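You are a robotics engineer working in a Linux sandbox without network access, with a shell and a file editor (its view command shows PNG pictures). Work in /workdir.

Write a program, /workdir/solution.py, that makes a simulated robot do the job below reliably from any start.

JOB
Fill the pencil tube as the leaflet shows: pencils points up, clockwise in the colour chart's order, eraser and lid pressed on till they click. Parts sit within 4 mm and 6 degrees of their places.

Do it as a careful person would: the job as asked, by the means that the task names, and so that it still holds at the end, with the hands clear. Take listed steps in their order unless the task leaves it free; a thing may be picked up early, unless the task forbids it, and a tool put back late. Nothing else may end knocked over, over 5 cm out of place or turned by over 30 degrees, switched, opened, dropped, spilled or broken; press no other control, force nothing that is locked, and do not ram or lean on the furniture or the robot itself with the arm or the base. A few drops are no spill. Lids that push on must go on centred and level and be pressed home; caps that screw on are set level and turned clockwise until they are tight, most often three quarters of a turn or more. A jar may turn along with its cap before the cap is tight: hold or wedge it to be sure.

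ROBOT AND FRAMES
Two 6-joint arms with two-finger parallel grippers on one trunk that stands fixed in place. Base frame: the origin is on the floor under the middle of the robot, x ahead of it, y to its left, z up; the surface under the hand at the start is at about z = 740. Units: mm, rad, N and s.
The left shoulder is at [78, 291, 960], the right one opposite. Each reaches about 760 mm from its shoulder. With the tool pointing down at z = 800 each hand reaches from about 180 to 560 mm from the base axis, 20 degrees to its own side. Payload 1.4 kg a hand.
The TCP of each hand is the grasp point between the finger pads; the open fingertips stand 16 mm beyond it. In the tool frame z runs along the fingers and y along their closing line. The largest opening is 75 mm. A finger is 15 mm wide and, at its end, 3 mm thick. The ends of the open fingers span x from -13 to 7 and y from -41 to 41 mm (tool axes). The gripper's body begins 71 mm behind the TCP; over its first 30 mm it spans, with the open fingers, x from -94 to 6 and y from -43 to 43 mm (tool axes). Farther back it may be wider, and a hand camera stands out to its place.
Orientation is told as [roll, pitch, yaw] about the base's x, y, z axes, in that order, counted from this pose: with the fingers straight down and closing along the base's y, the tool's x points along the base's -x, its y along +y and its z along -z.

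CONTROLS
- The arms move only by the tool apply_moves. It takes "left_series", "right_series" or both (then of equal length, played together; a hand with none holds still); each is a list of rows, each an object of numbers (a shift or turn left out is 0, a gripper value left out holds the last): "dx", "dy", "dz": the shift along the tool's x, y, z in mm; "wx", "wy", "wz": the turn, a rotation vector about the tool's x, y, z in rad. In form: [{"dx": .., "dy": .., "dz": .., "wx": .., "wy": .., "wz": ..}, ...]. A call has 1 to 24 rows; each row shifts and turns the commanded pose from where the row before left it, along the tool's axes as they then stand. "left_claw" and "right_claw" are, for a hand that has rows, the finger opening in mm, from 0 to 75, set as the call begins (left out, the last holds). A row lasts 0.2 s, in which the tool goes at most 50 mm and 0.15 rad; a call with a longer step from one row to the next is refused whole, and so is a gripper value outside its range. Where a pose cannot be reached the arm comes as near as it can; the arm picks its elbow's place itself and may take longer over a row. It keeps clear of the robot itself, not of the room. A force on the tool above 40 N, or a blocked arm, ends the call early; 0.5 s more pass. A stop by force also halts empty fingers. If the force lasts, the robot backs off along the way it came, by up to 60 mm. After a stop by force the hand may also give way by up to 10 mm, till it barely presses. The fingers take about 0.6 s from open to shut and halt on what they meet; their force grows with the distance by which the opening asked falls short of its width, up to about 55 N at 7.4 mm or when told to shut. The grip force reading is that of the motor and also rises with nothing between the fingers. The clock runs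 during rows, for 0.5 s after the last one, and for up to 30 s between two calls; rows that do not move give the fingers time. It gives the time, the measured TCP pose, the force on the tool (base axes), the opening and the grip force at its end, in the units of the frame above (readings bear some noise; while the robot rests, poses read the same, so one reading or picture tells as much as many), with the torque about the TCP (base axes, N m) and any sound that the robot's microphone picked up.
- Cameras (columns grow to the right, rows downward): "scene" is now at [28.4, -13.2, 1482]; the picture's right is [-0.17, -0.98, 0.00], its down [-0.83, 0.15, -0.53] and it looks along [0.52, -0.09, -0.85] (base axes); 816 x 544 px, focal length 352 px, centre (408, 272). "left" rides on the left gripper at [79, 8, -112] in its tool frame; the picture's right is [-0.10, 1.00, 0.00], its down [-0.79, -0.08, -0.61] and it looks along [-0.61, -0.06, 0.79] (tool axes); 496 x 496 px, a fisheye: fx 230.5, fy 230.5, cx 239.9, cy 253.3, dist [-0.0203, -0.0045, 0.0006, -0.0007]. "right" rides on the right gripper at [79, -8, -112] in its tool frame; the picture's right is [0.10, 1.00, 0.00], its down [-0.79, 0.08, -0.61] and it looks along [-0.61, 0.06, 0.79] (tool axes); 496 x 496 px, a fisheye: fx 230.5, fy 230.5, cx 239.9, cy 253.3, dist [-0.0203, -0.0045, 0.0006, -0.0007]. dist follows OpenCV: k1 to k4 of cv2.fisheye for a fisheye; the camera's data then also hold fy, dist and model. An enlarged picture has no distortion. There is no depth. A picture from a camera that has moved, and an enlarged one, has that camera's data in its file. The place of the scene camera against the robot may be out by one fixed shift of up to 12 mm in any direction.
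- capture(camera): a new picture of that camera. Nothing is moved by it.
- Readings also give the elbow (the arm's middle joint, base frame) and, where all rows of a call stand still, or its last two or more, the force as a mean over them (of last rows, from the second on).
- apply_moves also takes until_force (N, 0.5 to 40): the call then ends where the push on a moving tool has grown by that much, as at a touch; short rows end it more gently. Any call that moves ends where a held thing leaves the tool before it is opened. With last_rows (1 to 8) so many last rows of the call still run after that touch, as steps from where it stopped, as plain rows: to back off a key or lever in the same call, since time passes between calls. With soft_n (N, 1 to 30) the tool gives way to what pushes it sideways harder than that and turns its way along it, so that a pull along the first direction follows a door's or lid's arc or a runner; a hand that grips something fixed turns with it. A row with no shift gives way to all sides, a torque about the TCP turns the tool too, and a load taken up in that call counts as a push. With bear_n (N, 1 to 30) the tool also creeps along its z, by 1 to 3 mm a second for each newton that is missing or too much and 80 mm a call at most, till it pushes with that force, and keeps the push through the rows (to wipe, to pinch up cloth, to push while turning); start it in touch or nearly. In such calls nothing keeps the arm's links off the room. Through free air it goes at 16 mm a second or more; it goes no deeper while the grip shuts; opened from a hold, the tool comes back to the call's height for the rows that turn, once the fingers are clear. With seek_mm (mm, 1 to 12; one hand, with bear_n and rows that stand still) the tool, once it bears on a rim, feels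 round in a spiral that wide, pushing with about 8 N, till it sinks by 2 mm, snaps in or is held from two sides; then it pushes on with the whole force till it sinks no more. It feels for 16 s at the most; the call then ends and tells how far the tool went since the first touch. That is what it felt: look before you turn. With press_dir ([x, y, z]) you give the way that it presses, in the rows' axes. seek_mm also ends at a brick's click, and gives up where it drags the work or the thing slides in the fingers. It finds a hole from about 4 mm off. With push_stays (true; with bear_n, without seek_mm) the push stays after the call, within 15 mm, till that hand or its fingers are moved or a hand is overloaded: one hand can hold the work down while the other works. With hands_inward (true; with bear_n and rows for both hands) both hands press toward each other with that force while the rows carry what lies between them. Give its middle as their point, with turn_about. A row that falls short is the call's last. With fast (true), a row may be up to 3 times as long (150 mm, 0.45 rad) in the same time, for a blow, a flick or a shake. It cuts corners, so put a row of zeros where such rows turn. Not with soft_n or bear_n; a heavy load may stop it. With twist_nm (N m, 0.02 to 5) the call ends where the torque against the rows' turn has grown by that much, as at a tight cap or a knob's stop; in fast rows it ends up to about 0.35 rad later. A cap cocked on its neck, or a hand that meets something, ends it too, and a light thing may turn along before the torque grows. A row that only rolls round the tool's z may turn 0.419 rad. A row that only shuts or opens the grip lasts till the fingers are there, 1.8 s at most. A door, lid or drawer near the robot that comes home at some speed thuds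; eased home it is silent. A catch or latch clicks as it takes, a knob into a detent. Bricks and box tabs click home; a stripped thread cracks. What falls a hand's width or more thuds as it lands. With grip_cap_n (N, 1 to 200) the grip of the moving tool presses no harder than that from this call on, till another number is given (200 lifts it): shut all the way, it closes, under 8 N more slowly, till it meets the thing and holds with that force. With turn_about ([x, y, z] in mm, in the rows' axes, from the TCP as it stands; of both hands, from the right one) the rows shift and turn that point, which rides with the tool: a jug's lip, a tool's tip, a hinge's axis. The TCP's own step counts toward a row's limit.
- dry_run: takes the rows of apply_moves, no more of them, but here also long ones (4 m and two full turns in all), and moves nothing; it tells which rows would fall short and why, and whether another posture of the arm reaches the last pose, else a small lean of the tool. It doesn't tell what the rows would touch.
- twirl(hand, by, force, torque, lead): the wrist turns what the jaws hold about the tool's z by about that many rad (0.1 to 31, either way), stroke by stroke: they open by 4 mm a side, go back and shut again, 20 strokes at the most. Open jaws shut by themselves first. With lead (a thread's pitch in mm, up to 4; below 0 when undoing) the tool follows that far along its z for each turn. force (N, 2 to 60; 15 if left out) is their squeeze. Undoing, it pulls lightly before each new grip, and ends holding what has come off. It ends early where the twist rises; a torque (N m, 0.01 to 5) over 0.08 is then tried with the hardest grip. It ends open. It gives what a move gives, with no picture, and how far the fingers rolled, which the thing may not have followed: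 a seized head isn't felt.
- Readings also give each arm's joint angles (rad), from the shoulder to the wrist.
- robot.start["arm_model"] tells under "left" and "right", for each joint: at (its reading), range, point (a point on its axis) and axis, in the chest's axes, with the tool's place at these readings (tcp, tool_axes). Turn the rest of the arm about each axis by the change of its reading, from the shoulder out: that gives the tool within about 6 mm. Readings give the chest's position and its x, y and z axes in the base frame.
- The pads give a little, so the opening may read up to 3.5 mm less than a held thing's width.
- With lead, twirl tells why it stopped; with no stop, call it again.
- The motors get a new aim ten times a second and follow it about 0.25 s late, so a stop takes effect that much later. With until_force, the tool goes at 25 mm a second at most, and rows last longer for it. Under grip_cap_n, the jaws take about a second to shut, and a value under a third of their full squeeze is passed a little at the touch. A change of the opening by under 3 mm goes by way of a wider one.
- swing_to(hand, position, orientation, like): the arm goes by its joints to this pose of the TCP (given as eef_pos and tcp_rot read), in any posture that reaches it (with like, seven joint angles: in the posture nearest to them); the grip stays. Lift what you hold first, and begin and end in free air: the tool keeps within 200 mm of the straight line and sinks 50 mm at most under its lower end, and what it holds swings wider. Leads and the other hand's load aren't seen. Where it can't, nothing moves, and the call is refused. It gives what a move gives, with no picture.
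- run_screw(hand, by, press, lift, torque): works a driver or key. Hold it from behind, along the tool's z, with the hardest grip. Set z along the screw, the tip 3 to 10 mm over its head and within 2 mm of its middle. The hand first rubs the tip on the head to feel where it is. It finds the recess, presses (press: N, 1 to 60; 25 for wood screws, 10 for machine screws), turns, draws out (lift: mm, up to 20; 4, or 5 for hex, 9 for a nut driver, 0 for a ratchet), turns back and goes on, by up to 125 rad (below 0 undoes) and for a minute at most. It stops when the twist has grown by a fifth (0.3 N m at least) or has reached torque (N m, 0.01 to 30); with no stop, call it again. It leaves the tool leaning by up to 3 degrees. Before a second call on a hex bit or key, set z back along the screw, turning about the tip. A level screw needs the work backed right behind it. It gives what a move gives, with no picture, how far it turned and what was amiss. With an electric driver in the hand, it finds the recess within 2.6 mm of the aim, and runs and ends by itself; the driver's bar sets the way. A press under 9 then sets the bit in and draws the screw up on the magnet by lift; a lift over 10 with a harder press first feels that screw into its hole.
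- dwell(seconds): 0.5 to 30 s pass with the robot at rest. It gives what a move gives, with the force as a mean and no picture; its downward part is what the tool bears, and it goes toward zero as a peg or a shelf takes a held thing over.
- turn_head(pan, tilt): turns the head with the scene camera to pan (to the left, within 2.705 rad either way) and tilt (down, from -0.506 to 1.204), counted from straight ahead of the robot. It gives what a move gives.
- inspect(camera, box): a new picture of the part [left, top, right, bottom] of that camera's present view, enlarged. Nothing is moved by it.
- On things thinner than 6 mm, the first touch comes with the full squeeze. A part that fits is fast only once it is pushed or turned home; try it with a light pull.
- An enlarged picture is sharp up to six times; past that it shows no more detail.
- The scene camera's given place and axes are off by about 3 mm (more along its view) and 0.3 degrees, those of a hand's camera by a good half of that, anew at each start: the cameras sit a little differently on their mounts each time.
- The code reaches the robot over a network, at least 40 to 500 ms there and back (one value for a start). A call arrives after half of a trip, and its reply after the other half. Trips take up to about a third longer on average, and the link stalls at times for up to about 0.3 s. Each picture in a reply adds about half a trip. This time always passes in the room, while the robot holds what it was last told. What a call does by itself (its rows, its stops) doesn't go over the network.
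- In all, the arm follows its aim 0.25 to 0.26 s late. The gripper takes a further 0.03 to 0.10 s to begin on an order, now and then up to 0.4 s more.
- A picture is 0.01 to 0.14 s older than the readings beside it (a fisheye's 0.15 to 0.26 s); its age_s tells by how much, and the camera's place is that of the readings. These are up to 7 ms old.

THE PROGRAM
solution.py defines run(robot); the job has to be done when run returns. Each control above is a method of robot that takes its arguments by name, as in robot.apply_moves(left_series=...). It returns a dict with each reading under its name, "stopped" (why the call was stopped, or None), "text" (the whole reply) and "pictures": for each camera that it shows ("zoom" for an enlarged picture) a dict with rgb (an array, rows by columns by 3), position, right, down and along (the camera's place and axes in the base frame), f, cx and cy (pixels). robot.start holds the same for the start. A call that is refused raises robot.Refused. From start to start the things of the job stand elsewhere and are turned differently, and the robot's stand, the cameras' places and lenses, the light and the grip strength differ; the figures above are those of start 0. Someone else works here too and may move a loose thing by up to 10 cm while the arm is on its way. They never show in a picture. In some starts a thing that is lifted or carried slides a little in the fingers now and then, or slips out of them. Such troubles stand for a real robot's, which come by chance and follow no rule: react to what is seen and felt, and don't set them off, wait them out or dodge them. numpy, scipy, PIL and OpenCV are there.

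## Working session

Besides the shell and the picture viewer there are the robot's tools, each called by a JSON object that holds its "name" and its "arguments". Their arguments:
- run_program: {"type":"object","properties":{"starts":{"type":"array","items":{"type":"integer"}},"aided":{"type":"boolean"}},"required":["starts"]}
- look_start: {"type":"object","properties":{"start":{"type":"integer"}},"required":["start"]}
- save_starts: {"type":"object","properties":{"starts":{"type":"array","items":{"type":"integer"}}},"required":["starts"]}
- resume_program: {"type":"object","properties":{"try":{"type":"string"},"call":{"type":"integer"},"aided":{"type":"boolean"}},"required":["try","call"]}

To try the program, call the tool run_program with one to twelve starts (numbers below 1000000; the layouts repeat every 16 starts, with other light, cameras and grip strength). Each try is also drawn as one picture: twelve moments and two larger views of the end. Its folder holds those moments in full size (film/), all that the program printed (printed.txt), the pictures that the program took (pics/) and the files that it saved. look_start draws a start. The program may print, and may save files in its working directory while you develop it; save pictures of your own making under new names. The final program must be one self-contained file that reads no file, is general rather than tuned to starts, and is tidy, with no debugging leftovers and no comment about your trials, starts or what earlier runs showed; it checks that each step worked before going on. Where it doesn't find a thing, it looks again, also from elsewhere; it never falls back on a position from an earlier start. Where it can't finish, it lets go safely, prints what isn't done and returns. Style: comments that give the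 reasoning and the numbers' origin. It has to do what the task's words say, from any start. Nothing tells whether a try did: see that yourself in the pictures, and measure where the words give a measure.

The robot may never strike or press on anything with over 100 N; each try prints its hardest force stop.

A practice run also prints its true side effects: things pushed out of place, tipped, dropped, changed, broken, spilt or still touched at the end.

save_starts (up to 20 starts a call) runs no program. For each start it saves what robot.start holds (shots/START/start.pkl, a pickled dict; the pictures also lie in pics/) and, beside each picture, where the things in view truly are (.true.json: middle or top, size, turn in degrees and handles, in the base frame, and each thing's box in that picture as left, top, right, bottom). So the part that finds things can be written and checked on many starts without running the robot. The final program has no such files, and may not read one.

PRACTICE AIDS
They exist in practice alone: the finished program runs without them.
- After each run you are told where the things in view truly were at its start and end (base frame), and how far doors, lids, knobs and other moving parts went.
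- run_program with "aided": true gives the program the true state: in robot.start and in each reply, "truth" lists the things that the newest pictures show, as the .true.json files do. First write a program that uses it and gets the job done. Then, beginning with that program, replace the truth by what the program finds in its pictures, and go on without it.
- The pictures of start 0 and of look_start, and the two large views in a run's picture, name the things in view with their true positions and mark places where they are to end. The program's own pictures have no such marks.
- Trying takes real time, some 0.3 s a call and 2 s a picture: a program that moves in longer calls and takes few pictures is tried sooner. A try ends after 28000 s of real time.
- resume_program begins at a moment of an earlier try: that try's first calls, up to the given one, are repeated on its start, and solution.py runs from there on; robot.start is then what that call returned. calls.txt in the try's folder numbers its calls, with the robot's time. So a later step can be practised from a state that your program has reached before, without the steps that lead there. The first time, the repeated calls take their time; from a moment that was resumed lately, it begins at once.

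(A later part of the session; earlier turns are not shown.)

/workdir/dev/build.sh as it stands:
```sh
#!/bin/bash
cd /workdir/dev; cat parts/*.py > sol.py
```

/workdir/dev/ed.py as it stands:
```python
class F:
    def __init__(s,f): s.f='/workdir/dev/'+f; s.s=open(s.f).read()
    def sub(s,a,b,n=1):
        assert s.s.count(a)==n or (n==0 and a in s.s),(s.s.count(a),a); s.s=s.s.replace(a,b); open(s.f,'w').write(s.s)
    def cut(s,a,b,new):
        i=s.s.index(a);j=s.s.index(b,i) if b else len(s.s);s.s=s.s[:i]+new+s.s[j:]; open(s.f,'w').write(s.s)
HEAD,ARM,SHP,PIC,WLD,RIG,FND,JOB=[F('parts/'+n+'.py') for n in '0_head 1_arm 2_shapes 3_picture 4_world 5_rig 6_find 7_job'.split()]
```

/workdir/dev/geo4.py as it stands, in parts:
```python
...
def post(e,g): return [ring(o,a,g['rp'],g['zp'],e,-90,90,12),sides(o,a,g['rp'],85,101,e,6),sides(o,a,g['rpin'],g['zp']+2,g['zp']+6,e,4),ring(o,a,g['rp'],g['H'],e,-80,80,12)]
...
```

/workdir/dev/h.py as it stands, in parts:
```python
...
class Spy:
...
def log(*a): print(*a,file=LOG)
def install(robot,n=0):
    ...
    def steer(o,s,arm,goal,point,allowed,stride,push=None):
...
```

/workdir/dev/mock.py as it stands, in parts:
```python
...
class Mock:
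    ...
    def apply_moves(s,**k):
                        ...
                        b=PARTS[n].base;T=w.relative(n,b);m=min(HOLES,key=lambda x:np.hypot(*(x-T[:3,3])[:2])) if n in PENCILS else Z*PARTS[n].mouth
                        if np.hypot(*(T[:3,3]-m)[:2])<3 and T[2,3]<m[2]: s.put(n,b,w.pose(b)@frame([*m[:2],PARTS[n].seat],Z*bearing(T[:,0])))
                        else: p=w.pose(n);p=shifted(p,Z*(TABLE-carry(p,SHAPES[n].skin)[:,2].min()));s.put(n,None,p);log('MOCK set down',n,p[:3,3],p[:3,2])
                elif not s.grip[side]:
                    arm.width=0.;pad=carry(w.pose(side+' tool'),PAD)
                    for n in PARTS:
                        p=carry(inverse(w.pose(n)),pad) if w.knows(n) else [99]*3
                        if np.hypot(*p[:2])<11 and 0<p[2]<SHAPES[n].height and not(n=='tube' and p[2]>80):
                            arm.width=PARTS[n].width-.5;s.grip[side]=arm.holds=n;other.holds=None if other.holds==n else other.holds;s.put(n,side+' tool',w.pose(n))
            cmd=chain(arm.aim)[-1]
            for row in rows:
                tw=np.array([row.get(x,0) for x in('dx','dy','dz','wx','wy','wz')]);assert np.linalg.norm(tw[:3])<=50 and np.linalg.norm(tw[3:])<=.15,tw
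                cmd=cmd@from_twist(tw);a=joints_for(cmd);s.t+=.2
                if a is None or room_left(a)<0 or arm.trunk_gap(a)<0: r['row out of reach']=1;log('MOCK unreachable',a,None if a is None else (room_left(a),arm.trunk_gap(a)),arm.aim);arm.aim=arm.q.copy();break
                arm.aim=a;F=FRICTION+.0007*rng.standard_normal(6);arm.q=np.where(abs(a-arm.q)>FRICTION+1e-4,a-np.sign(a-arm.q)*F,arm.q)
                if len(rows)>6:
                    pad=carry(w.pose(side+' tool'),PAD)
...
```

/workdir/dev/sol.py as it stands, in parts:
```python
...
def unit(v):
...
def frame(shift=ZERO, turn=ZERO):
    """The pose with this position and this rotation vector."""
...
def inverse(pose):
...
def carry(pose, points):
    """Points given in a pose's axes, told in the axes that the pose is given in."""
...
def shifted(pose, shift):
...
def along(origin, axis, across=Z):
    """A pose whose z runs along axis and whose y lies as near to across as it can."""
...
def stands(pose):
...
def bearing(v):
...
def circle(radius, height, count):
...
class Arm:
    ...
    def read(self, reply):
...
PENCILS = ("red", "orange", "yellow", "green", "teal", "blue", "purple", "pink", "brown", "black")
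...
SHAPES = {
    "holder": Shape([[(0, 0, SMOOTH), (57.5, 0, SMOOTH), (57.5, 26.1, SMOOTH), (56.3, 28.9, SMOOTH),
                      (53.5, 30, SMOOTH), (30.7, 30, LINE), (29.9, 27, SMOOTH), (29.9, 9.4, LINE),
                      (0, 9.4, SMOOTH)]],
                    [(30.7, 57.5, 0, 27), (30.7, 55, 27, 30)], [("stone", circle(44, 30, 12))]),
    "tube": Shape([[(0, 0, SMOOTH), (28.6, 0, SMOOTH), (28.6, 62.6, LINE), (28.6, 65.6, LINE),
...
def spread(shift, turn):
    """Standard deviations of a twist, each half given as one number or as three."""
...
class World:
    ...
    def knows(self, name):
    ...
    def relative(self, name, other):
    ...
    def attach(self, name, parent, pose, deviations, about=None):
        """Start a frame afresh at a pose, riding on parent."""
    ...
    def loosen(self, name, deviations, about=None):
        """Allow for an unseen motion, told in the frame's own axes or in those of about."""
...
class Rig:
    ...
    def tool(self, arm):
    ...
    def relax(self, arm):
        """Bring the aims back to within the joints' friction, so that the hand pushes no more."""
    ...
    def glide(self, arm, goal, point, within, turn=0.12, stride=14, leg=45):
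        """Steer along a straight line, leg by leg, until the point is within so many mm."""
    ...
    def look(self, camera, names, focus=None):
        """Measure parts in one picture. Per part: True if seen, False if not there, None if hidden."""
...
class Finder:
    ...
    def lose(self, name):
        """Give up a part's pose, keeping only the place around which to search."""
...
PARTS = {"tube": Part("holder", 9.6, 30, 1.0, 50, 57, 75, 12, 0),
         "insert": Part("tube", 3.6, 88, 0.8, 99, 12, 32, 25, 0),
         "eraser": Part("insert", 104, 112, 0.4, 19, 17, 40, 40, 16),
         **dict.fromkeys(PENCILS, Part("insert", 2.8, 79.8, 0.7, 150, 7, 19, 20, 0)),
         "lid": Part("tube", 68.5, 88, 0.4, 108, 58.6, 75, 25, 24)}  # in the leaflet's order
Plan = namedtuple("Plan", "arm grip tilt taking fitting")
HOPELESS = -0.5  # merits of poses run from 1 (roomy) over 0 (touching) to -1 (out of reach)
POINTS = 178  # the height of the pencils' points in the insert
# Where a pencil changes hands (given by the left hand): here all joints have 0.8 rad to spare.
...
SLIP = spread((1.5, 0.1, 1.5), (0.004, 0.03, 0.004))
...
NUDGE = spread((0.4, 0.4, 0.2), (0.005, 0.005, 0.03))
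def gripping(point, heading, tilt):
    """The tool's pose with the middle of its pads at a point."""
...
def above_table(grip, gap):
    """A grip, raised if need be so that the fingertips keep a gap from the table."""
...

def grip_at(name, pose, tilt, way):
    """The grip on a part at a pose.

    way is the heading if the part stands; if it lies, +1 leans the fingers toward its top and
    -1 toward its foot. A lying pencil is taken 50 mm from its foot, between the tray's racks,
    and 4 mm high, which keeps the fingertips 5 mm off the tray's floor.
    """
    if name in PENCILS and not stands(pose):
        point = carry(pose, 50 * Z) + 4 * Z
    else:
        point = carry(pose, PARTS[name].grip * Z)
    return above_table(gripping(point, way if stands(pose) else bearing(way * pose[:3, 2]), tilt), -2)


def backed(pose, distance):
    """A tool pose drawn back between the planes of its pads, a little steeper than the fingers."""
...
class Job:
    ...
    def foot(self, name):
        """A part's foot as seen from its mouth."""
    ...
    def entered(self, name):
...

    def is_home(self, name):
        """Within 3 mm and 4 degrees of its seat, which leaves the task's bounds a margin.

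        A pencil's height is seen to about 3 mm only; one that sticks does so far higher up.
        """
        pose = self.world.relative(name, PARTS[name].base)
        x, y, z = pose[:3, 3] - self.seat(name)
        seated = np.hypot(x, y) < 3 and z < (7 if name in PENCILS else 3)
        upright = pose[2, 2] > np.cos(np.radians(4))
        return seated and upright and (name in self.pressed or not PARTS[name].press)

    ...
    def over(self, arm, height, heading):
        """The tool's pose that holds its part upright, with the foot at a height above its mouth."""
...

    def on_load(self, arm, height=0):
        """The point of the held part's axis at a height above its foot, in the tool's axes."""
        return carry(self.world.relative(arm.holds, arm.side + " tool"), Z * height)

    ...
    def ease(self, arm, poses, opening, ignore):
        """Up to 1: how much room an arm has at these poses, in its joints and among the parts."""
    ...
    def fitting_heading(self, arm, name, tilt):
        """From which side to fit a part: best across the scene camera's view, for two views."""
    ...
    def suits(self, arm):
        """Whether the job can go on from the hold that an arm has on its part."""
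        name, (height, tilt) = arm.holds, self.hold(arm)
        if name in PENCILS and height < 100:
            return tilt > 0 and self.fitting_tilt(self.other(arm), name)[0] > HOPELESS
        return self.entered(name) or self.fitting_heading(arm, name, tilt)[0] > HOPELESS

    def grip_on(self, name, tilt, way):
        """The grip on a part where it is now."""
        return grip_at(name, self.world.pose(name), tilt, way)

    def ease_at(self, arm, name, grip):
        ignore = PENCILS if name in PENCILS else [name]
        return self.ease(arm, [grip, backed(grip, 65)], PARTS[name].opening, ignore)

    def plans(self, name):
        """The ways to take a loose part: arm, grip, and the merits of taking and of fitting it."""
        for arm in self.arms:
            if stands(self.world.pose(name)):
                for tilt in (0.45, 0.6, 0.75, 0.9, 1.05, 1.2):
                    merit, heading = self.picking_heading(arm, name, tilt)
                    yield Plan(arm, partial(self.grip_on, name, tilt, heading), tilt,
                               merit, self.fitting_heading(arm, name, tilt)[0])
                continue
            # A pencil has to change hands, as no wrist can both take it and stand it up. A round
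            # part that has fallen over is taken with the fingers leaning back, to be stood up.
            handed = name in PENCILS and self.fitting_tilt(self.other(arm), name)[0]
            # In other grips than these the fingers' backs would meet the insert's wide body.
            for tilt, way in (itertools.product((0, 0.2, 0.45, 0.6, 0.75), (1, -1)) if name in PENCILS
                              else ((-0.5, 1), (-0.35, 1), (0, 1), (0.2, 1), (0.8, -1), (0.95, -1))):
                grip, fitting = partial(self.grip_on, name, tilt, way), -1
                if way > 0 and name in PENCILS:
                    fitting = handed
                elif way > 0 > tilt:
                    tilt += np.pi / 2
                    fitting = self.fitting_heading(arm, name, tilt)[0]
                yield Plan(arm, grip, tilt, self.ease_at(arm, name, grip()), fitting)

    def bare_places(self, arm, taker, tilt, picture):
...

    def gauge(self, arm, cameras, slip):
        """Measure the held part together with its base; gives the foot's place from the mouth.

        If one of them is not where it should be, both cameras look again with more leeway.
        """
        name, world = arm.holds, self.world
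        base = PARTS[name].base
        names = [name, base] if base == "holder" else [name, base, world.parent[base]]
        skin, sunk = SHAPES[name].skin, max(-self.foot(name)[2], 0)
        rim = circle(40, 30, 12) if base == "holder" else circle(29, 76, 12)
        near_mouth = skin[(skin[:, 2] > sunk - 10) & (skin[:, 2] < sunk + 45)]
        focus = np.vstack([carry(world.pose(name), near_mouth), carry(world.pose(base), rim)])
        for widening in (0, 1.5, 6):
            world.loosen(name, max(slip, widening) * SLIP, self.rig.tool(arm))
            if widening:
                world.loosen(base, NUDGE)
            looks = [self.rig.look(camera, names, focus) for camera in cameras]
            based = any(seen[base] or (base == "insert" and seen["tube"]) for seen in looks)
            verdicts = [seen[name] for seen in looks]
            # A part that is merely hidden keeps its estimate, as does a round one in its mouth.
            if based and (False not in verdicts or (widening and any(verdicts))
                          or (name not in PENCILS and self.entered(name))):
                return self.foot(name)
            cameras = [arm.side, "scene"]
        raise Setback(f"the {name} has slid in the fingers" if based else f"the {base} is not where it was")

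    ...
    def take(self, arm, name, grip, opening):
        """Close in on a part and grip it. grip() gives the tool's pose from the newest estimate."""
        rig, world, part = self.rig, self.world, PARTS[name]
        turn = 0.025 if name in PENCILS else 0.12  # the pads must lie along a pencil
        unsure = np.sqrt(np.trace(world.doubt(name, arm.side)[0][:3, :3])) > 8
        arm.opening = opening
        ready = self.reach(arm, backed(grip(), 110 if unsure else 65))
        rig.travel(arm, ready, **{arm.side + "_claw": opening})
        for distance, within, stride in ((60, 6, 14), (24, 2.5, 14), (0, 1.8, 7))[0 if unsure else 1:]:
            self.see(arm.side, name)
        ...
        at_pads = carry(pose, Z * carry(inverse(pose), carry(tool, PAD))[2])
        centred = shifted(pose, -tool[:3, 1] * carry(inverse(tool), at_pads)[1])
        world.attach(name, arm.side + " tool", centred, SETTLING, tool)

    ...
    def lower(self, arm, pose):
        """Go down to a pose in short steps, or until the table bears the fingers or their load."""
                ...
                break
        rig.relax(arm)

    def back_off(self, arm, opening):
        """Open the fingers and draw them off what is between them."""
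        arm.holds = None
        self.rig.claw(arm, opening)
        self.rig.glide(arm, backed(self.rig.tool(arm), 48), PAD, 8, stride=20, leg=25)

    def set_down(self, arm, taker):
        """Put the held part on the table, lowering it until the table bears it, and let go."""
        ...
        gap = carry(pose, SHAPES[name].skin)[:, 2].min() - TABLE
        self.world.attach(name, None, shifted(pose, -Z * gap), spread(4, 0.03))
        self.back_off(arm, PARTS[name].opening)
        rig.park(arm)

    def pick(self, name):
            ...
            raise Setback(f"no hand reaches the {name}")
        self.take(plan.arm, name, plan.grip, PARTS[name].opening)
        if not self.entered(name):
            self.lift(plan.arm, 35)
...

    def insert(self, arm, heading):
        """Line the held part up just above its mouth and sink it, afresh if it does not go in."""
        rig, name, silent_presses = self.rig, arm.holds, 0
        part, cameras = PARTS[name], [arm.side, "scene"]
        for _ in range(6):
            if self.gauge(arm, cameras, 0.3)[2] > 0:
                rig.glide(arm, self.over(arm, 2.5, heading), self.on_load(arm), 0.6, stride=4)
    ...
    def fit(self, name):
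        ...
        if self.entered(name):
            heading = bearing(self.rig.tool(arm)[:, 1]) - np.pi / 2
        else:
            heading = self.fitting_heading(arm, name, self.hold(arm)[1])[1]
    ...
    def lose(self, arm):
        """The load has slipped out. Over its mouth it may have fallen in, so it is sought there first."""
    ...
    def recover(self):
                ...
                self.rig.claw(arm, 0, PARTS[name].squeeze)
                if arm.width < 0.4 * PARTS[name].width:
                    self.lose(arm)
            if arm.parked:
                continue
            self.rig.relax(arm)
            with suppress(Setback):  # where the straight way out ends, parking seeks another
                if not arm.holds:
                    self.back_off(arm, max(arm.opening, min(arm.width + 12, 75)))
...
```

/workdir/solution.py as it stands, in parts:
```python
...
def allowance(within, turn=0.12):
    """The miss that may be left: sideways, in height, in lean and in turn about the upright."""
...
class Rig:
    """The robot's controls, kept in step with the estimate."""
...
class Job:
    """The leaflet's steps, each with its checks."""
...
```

```bash
cd /workdir/dev; cat > e1.py <<'E'
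from ed import *
JOB.sub('''def grip_at(name, pose, tilt, way):
    """The grip on a part at a pose.

    way is the heading if the part stands; if it lies, +1 leans the fingers toward its top and
    -1 toward its foot. A lying pencil is taken 50 mm from its foot, between the tray's racks,
    and 4 mm high, which keeps the fingertips 5 mm off the tray's floor.
    """
    if name in PENCILS and not stands(pose):
        point = carry(pose, 50 * Z) + 4 * Z
    else:
        point = carry(pose, PARTS[name].grip * Z)
    return above_table(gripping(point, way if stands(pose) else bearing(way * pose[:3, 2]), tilt), -2)
''','''def figures(name, pose):
    """A part's figures for taking it at a pose. A lying insert would swing out if held by its post."""
    if name == "insert" and not stands(pose):
        return PARTS[name]._replace(grip=60, width=49.6, opening=75)
    return PARTS[name]


def grip_at(name, pose, tilt, way, skew=0):
    """The grip on a part at a pose.

    way is the heading if the part stands; if it lies, +1 leans the fingers toward its top and
    -1 toward its foot, and skew turns them off that line. A lying pencil is taken 50 mm from its
    foot, between the tray's racks, and 4 mm high, which keeps the fingertips off the tray's floor.
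    """
    if name in PENCILS and not stands(pose):
        point = carry(pose, 50 * Z) + 4 * Z
    else:
        point = carry(pose, Z * (SHAPES[name].height / 2 if skew else figures(name, pose).grip))
    heading = way if stands(pose) else bearing(way * pose[:3, 2]) + skew
    return above_table(gripping(point, heading, tilt), -2)
''')
JOB.sub('''        return self.entered(name) or self.fitting_heading(arm, name, tilt)[0] > HOPELESS

    def grip_on(self, name, tilt, way):
        """The grip on a part where it is now."""
        return grip_at(name, self.world.pose(name), tilt, way)

    def ease_at(self, arm, name, grip):
        ignore = PENCILS if name in PENCILS else [name]
        return self.ease(arm, [grip, backed(grip, 65)], PARTS[name].opening, ignore)
''','''        if name == "insert" and height < 80:  # fingers on its body do not fit into the tube
            return False
        return self.entered(name) or self.fitting_heading(arm, name, tilt)[0] > HOPELESS

    def grip_on(self, name, *how):
        """The grip on a part where it is now."""
        return grip_at(name, self.world.pose(name), *how)

    def ease_at(self, arm, name, grip):
        opening = figures(name, self.world.pose(name)).opening
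        return self.ease(arm, [grip, backed(grip, 65)], opening, PENCILS if name in PENCILS else [name])
''')
JOB.sub('''            # In other grips than these the fingers' backs would meet the insert's wide body.
            for tilt, way in (itertools.product((0, 0.2, 0.45, 0.6, 0.75), (1, -1)) if name in PENCILS
                              else ((-0.5, 1), (-0.35, 1), (0, 1), (0.2, 1), (0.8, -1), (0.95, -1))):
                grip, fitting = partial(self.grip_on, name, tilt, way), -1
''','''            tilts = (0, 0.2, 0.45, 0.6, 0.75) + (() if name in PENCILS else (0.9, -0.35, -0.5))
            # Only the eraser is slim enough to slide into line between pads that close on it askew.
            skews = (0, 0.35, -0.35) if name == "eraser" else (0,)
            for tilt, way, skew in itertools.product(tilts, (1, -1), skews):
                grip, fitting = partial(self.grip_on, name, tilt, way, skew), -1
''')
JOB.sub('''                elif way > 0 > tilt:
                    tilt += np.pi / 2
                    fitting = self.fitting_heading(arm, name, tilt)[0]
                yield Plan(arm, grip, tilt, self.ease_at(arm, name, grip()), fitting)
''','''                elif way > 0 > tilt and not skew:
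                    tilt += np.pi / 2
                    fitting = self.fitting_heading(arm, name, tilt)[0]
                yield Plan(arm, grip, tilt, self.ease_at(arm, name, grip()) - abs(skew) / 2, fitting)
''')
JOB.sub('''        rig, world, part = self.rig, self.world, PARTS[name]
        turn = 0.025''','''        rig, world, part = self.rig, self.world, figures(name, self.world.pose(name))
        turn = 0.025''')
JOB.sub('''        centred = shifted(pose, -tool[:3, 1] * carry(inverse(tool), at_pads)[1])
''','''        if name not in PENCILS and not stands(pose):  # the pads have turned it into their line
            askew = np.arcsin(pose[:3, 2] @ tool[:3, 1]) * unit(np.cross(tool[:3, 1], pose[:3, 2]))
            pose = frame(at_pads, askew) @ shifted(pose, -at_pads)
        centred = shifted(pose, -tool[:3, 1] * carry(inverse(tool), at_pads)[1])
''')
JOB.sub('''        self.world.attach(name, None, shifted(pose, -Z * gap), spread(4, 0.03))
        self.back_off(arm, PARTS[name].opening)
''','''        self.world.attach(name, None, shifted(pose, -Z * gap), spread(4, 0.03))
        self.back_off(arm, 75 if arm.width > 40 else PARTS[name].opening)
''')
JOB.sub('''        self.take(plan.arm, name, plan.grip, PARTS[name].opening)
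''','''        self.take(plan.arm, name, plan.grip, figures(name, self.world.pose(name)).opening)
''')
JOB.sub('''    def insert(self, arm, heading):
        """Line the held part up just above its mouth and sink it, afresh if it does not go in."""
        rig, name, silent_presses = self.rig, arm.holds, 0
''','''    def holds_fast(self, arm, heading):
        """Try a pressed part with a light pull: if it has clicked home, its base comes along."""
        rig, world, name = self.rig, self.world, arm.holds
        part = PARTS[name]
        down, rest = self.over(arm, part.seat - part.mouth, heading), world.pose(part.base)
        rig.glide(arm, shifted(down, PULL * Z), self.on_load(arm), 1.2, stride=4)
        world.loosen(part.base, NUDGE + spread((0.5, 0.5, PULL / 2), 0.01))
        world.loosen(name, 0.3 * SLIP, rig.tool(arm))
        for camera in ("scene", arm.side):
            rig.look(camera, [name, part.base], self.round_mouth(name))
        pose = world.pose(part.base)
        rise = pose[2, 3] - rest[2, 3]
        self.lower(arm, down)
        world.attach(part.base, world.parent[part.base], shifted(pose, -Z * rise), 2 * NUDGE)
        return rise > PULL / 2

    def insert(self, arm, heading):
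        """Line the held part up just above its mouth and sink it, afresh if it does not go in."""
        rig, name = self.rig, arm.holds
''')
JOB.sub('''            rig.relax(arm)
            # A click between two calls goes unheard, and lifting would then take the base along.
            # So a part that is down on its seat is pressed once more, which has to vouch for it.
            if part.press and self.gauge(arm, cameras, 0.5)[2] < part.seat - part.mouth + 1.5:
                silent_presses += 1
                if silent_presses == 2:
                    return
                continue
''','''            may_be_fast = self.may_be_fast(name)
            rig.relax(arm)
            if may_be_fast:
                if self.holds_fast(arm, heading):
                    return
                continue
''')
JOB.sub('''        part, cameras = PARTS[name], [arm.side, "scene"]
        for _ in range(6):
            if self.gauge(arm, cameras, 0.3)[2] > 0:''','''        for _ in range(6):
            if self.gauge(arm, [arm.side, "scene"], 0.3)[2] > 0:''')
JOB.sub('''    def is_home(self, name):''','''    def may_be_fast(self, name):
        """A click between two calls goes unheard, so any pressed part this far down may have latched."""
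        part = PARTS[name]
        return part.press and self.entered(name) and self.foot(name)[2] < part.seat - part.mouth + 5

    def is_home(self, name):''')
JOB.sub('''        skin, sunk = SHAPES[name].skin, max(-self.foot(name)[2], 0)
        rim = circle(40, 30, 12) if base == "holder" else circle(29, 76, 12)
        near_mouth = skin[(skin[:, 2] > sunk - 10) & (skin[:, 2] < sunk + 45)]
        focus = np.vstack([carry(world.pose(name), near_mouth), carry(world.pose(base), rim)])
''','''        focus = self.round_mouth(name)
''')
JOB.sub('''    def gauge(self, arm, cameras, slip):''','''    def round_mouth(self, name):
        """Points to enlarge: the rim of a part's base, and the part from there to 45 mm up."""
        world, base = self.world, PARTS[name].base
        skin, sunk = SHAPES[name].skin, max(-self.foot(name)[2], 0)
        rim = circle(40, 30, 12) if base == "holder" else circle(29, 76, 12)
        near_mouth = skin[(skin[:, 2] > sunk - 10) & (skin[:, 2] < sunk + 45)]
        return np.vstack([carry(world.pose(name), near_mouth), carry(world.pose(base), rim)])

    def gauge(self, arm, cameras, slip):''')
JOB.sub('''                if arm.width < 0.4 * PARTS[name].width:
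                    self.lose(arm)
''','''                if arm.width < 0.4 * PARTS[name].width:
                    self.lose(arm)
                elif self.world.knows(PARTS[name].base) and self.may_be_fast(name):
                    # Lifted, it could take its base along; so it is left there and taken anew.
                    self.world.attach(name, PARTS[name].base, self.world.pose(name), spread(2, 0.02))
                    arm.holds, arm.opening = None, PARTS[name].opening
''')
JOB.sub('''POINTS = 178''','''PULL = 7.0  # a light pull: plain to see, yet the eraser stays on its pin and the tube in the holder
POINTS = 178''')
E
PYTHONPATH=.:$PYTHONPATH python3 e1.py; ./build.sh; awk 'length>108' sol.py; sed -n 80,140p mock.py
```

```text
        u=(np.array([[x,y] for x in(l,r) for y in(t,b)])-v.centre)/v.focal;a=np.linalg.norm(u,axis=1,keepdims=True)+1e-9;u=u*np.tan(a*(1+.022*a*a))/a
        f=496/np.ptp(u,axis=0).max();m=(u.max(0)+u.min(0))/2
        return {'pictures':{'zoom':s.data(camera,s.w.pose(camera),f=f,cx=248-f*m[0],cy=248-f*m[1],model=None)}}
def fit(s,pic,name):
    start=s.relative(name,pic.camera);prior,m=s.doubt(name,pic.camera);prior+=np.diag(FIT_FLOOR**2)
    o,_=s.visible(pic,name,start,s.blinds(pic.camera))
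    if len(o.points)<10: return None
    true=M.w.relative(name,pic.camera);tw=twist_of(inverse(start)@true)
    if name!='insert': tw=twist_of(inverse(start)@true@frame(turn=-Z*bearing((inverse(start)@true)[:,0])))
    else: a=bearing((inverse(start)@true)[:,0]);tw=twist_of(inverse(start)@true@frame(turn=-Z*round(a/.62832)*.62832))
    _,_,S,_=in_picture(pic,start,o);N=S.T@S/(0.6+.08*np.linalg.norm(S[:,:3],axis=1).mean())**2*.5;C=np.linalg.inv(np.linalg.inv(prior)+N);est=C@N@tw
    ok=est@np.linalg.solve(prior,est)<25
    return Fit(name,pic.camera,.8 if ok else .3,.8,len(S),est,C,prior,s.covariance@m.T@np.linalg.inv(prior),start)
def find(s,names,pictures,fresh=None):
    list(pictures)
    for n in names:
        s.world.forget(n)
        if M.w.knows(n) and M.w.parent[n] is None: s.world.attach(n,None,M.w.pose(n),spread(3,.004));s.rig.look('scene',[n])
    return all(s.world.knows(n) for n in names)
def moved(name,d):
    def e(s,arm,r):
        if np.linalg.norm(s.w.pose(arm.side+' tool')[:3,3]-s.w.pose(name)[:3,3])<(260 if name=='holder' else 200) and (name=='holder')==bool(arm.holds):
            s.put(name,None,shifted(s.w.pose(name),np.array(d)));log('MOCK moved',name);return 1
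    return e
def drop(name,place,yaw,lying=True,after=6):
    c=[0]
    def e(s,arm,r):
        c[0]+=arm.holds==name
        if c[0]>after:
            ax=np.array([np.cos(yaw),np.sin(yaw),0]);s.put(name,None,along(np.array([*place,TABLE+SHAPES[name].radius]),ax,np.cross(Z,ax)) if lying else frame([*place,TABLE]))
            s.grip[arm.side]=arm.holds=None;arm.width=0.;r['stopped']='left the tool';arm.aim=arm.q.copy();log('MOCK dropped',name);return 1
    return e
def like(o):
    def f(s,c,p):
        if c!='wood': return o(s,c,p)
        p=carry(s.pose,p);ok=(p[:,0]>300)&(p[:,0]<730)
        for n in M.w.parts:
            if not M.w.parent[n]: ok&=np.linalg.norm(p[:,None,:2]-carry(M.w.pose(n),SHAPES[n].skin)[::4,:2],axis=2).min(1)>(30 if n in PENCILS else 10)
        return ok*1.
    return f
Picture.like=like(Picture.like);Picture.share=lambda *a:0
if __name__=='__main__':
    a=sys.argv[1:];ev=a[a.index('-e')+1] if '-e' in a else '';only=a[a.index('-p')+1].split(',') if '-p' in a else None
    n=int(a[0]);d=f'/workdir/mock/{n}';os.makedirs(d,exist_ok=True);os.chdir(d)
    World.fit=fit;Finder.find=find;h.LIGHT=True
    if only: 
        o=Job.persist;Job.persist=lambda s,k:o(s,k) if k in only or k not in PENCILS else True
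    M=Mock(n,eval('['+ev+']'));t=time.time()
    try: sol.run(install(M))
    except Exception: print(traceback.format_exc(limit=-3))
    print('start',n,'calls',h.SPY.n,'t',round(time.time()-t),'missing',M.missing,'gaps',sorted(M.gap.items(),key=lambda x:x[1])[:4])
```

```bash
cd /workdir/dev; cat > e2.py <<'E'
from ed import *
JOB.sub('''    def holds_fast(self, arm, heading):
        """Try a pressed part with a light pull: if it has clicked home, its base comes along."""
        rig, world, name = self.rig, self.world, arm.holds
        part = PARTS[name]
        down, rest = self.over(arm, part.seat - part.mouth, heading), world.pose(part.base)
        rig.glide(arm, shifted(down, PULL * Z), self.on_load(arm), 1.2, stride=4)
''','''    def holds_fast(self, arm):
        """Try a pressed part with a light pull: if it has clicked home, its base comes along."""
        rig, world, name = self.rig, self.world, arm.holds
        part = PARTS[name]
        down, rest = self.over(arm, part.seat - part.mouth, self.heading(arm)), world.pose(part.base)
        with suppress(Setback):  # however far it gets, it has to be put back
            rig.glide(arm, shifted(down, PULL * Z), self.on_load(arm), 1.2, stride=4)
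''')
JOB.sub('''        rise = pose[2, 3] - rest[2, 3]
        self.lower(arm, down)
''','''        rise, gap = pose[2, 3] - rest[2, 3], world.relative(name, part.base)[2, 3] - part.seat
        self.lower(arm, down)
''')
JOB.sub('''        return rise > PULL / 2
''','''        return rise > max(gap, 2)
''')
JOB.sub('''self.holds_fast(arm, heading):''','''self.holds_fast(arm):''')
JOB.sub('''            heading = bearing(self.rig.tool(arm)[:, 1]) - np.pi / 2
''','''            heading = self.heading(arm)
''')
JOB.sub('''    def on_load(self, arm, height=0):''','''    def heading(self, arm):
        return bearing(self.rig.tool(arm)[:, 1]) - np.pi / 2

    def on_load(self, arm, height=0):''')
JOB.sub('''                    arm.holds, arm.opening = None, PARTS[name].opening
''','''                    arm.holds = None
''')
s=open('mock.py').read()
s=s.replace("arm.width=PARTS[n].width-.5;","arm.width=(49.6 if n=='insert' and p[2]<80 else PARTS[n].width)-.5;")
open('mock.py','w').write(s)
E
python3 e2.py; ./build.sh; awk 'length>108' sol.py; export OMP_NUM_THREADS=1
run(){ echo "--- $1 $2"; python3 mock.py $1 -p none -e "$2" 2>&1 | cut -c1-170; grep -E "MOCK set|== take" /workdir/mock/$1/log.txt | cut -c1-70 | tr '\n' ';' | sed -E 's/[0-9]+ == //g'; echo; }
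run 11 "drop('eraser',[611,-97],1.57)"; run 11 "drop('eraser',[611,-73],-1.57)"; run 11 "drop('insert',[400,-300],0.3)";  run 11 "drop('insert',[420,-250],3.0)"; run 11 "drop('insert',[400,-250],-1.6)"
```

```text
--- 11 drop('eraser',[611,-97],1.57)
143 eraser: the eraser has slid in the fingers
283 The pencil tube is filled and closed.
start 11 calls 283 t 97 missing [] gaps []
take tube 75;take insert 32;take eraser 40;take eraser 40;MOCK set down eraser [ 339.  -117.1  748.6] [ 0.9 -0.4 -0. ];take eraser 40;take lid 75;
--- 11 drop('eraser',[611,-73],-1.57)
143 eraser: the eraser has slid in the fingers
320 The pencil tube is filled and closed.
start 11 calls 320 t 157 missing [] gaps [(146, 4)]
take tube 75;take insert 32;take eraser 40;take eraser 40;MOCK set down eraser [402.6  36.1 748.5] [-1.  0.  0.];take eraser 40;MOCK set down eraser [362.5 -13.1 748.5] [-0.7  0.7  0. ];take eraser 40;take lid 75;
--- 11 drop('insert',[400,-300],0.3)
94 insert: the insert has slid in the fingers
283 The pencil tube is filled and closed.
start 11 calls 283 t 203 missing [] gaps []
take tube 75;take insert 32;take insert 75;MOCK set down insert [ 371.6 -184.   764.8] [ 0.3 -0.9 -0. ];take insert 75;MOCK set down insert [388.8 -41.1 740.3] [ 0. -0.  1.];take insert 32;take eraser 40;take lid 75;
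--- 11 drop('insert',[420,-250],3.0)
94 insert: the insert has slid in the fingers
255 The pencil tube is filled and closed.
start 11 calls 255 t 94 missing [] gaps [(74, 2)]
take tube 75;take insert 32;take insert 75;MOCK set down insert [388.7 -79.4 740.1] [-0.  0.  1.];take insert 32;take eraser 40;take lid 75;
--- 11 drop('insert',[400,-250],-1.6)
Still running in the background as job /tmp/bash_jobs.1000/ad273ab46891 (pid 12411).
```

```bash
cat /tmp/bash_jobs.1000/ad273ab46891/rc; tail -5 /tmp/bash_jobs.1000/ad273ab46891/stdout; ps aux | grep -c "mock.py"; cmp /workdir/solution.py /workdir/dev/sol_028.py; diff /workdir/dev/sol.py /workdir/dev/sol_028.py | wc -l
```

```text
0
--- 11 drop('insert',[400,-250],-1.6)
94 insert: the insert has slid in the fingers
253 The pencil tube is filled and closed.
start 11 calls 253 t 103 missing [] gaps []
take tube 75;take insert 32;take insert 75;MOCK set down insert [389.1 -40.9 740.2] [ 0. -0.  1.];take insert 32;take eraser 40;take lid 75;
1
151
```

```bash
cd /workdir/dev; cat > pulltest.py <<'E'
import sys
sys.path.insert(0,'/workdir/dev')
import h
from h import *
def run(robot,pencils=(),drops=True):
    t0=time.time();spy=install(robot);rng=np.random.default_rng(int(robot.start['left_eef_pos'][0]*10))
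    todo={'eraser','insert',('tube','lid','none')[rng.integers(3)]} if drops else set()
    o=Job.persist;Job.persist=lambda s,k:o(s,k) if k in pencils or k not in PENCILS else True
    play=Rig.play
    def p(s,arm,aims,*a,**k):
        if arm.holds in todo and len(aims)>5:
            todo.discard(arm.holds);n=int(rng.integers(1,max(2,len(aims)*.4)));log('DROP',arm.holds,n,len(aims))
            play(s,arm,aims[:n],0);play(s,arm,aims[n:n+3],2,**{arm.side+'_claw':75});log('dropped at',s.tool(arm)[:3,3]);play(s,arm,aims[n+3:n+6],2)
            return 'test drop'
        return play(s,arm,aims,*a,**k)
    Rig.play=p
    Rig.listen=lambda s,r:r
    sink,short=Job.sink,{'eraser','lid'}
    def sk(s,arm,heading):
        n=arm.holds
        if n in short:
            short.discard(n);P=PARTS[n]
            if n=='lid':
                for z in(-3,-8,-12,-15): s.rig.steer(arm,s.over(arm,z,heading),s.on_load(arm,-z),allowance(.6),4,0)
            else: s.rig.steer(arm,s.over(arm,-0.5,heading),s.on_load(arm),allowance(.6),4,0)
            log(spy.n,'SHORT',s.foot(n));s.rig.relax(arm);s.holds_fast(arm);s.gauge(arm,[arm.side,'scene'],.3)
        return sink(s,arm,heading)
    Job.sink=sk
    hf=Job.holds_fast
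    def f(s,arm):
        L=Job.lower;n=arm.holds;b=PARTS[n].base;z=s.world.pose(b)[2,3]
        def lo(s,arm,pose): log(spy.n,'PULLED',n,'rise %.1f gap %.1f'%(s.world.pose(b)[2,3]-z,s.world.relative(n,b)[2,3]-PARTS[n].seat));L(s,arm,pose)
        Job.lower=lo
        try: r=hf(s,arm)
        finally: Job.lower=L
        log(spy.n,'VERDICT',n,r,s.foot(n));return r
    Job.holds_fast=f
    pl,once=Job.plans,[1]
    def plans(s,name):
        P=list(pl(s,name))
        if name=='eraser' and not stands(s.world.pose(name)) and once:
            once.pop();Q=[x for x in P if x.grip.args[3] and x.taking>HOPELESS];log('SKEWED',len(Q));P=Q or P
        return P
    Job.plans=plans
    try: sol.run(spy)
    except Exception: log(traceback.format_exc(limit=-3));print('CRASH')
    log('wall',time.time()-t0,h.SPY.wall,'cpu',time.process_time())
E
cp pulltest.py /workdir/solution.py
```

```text
(no output)
```

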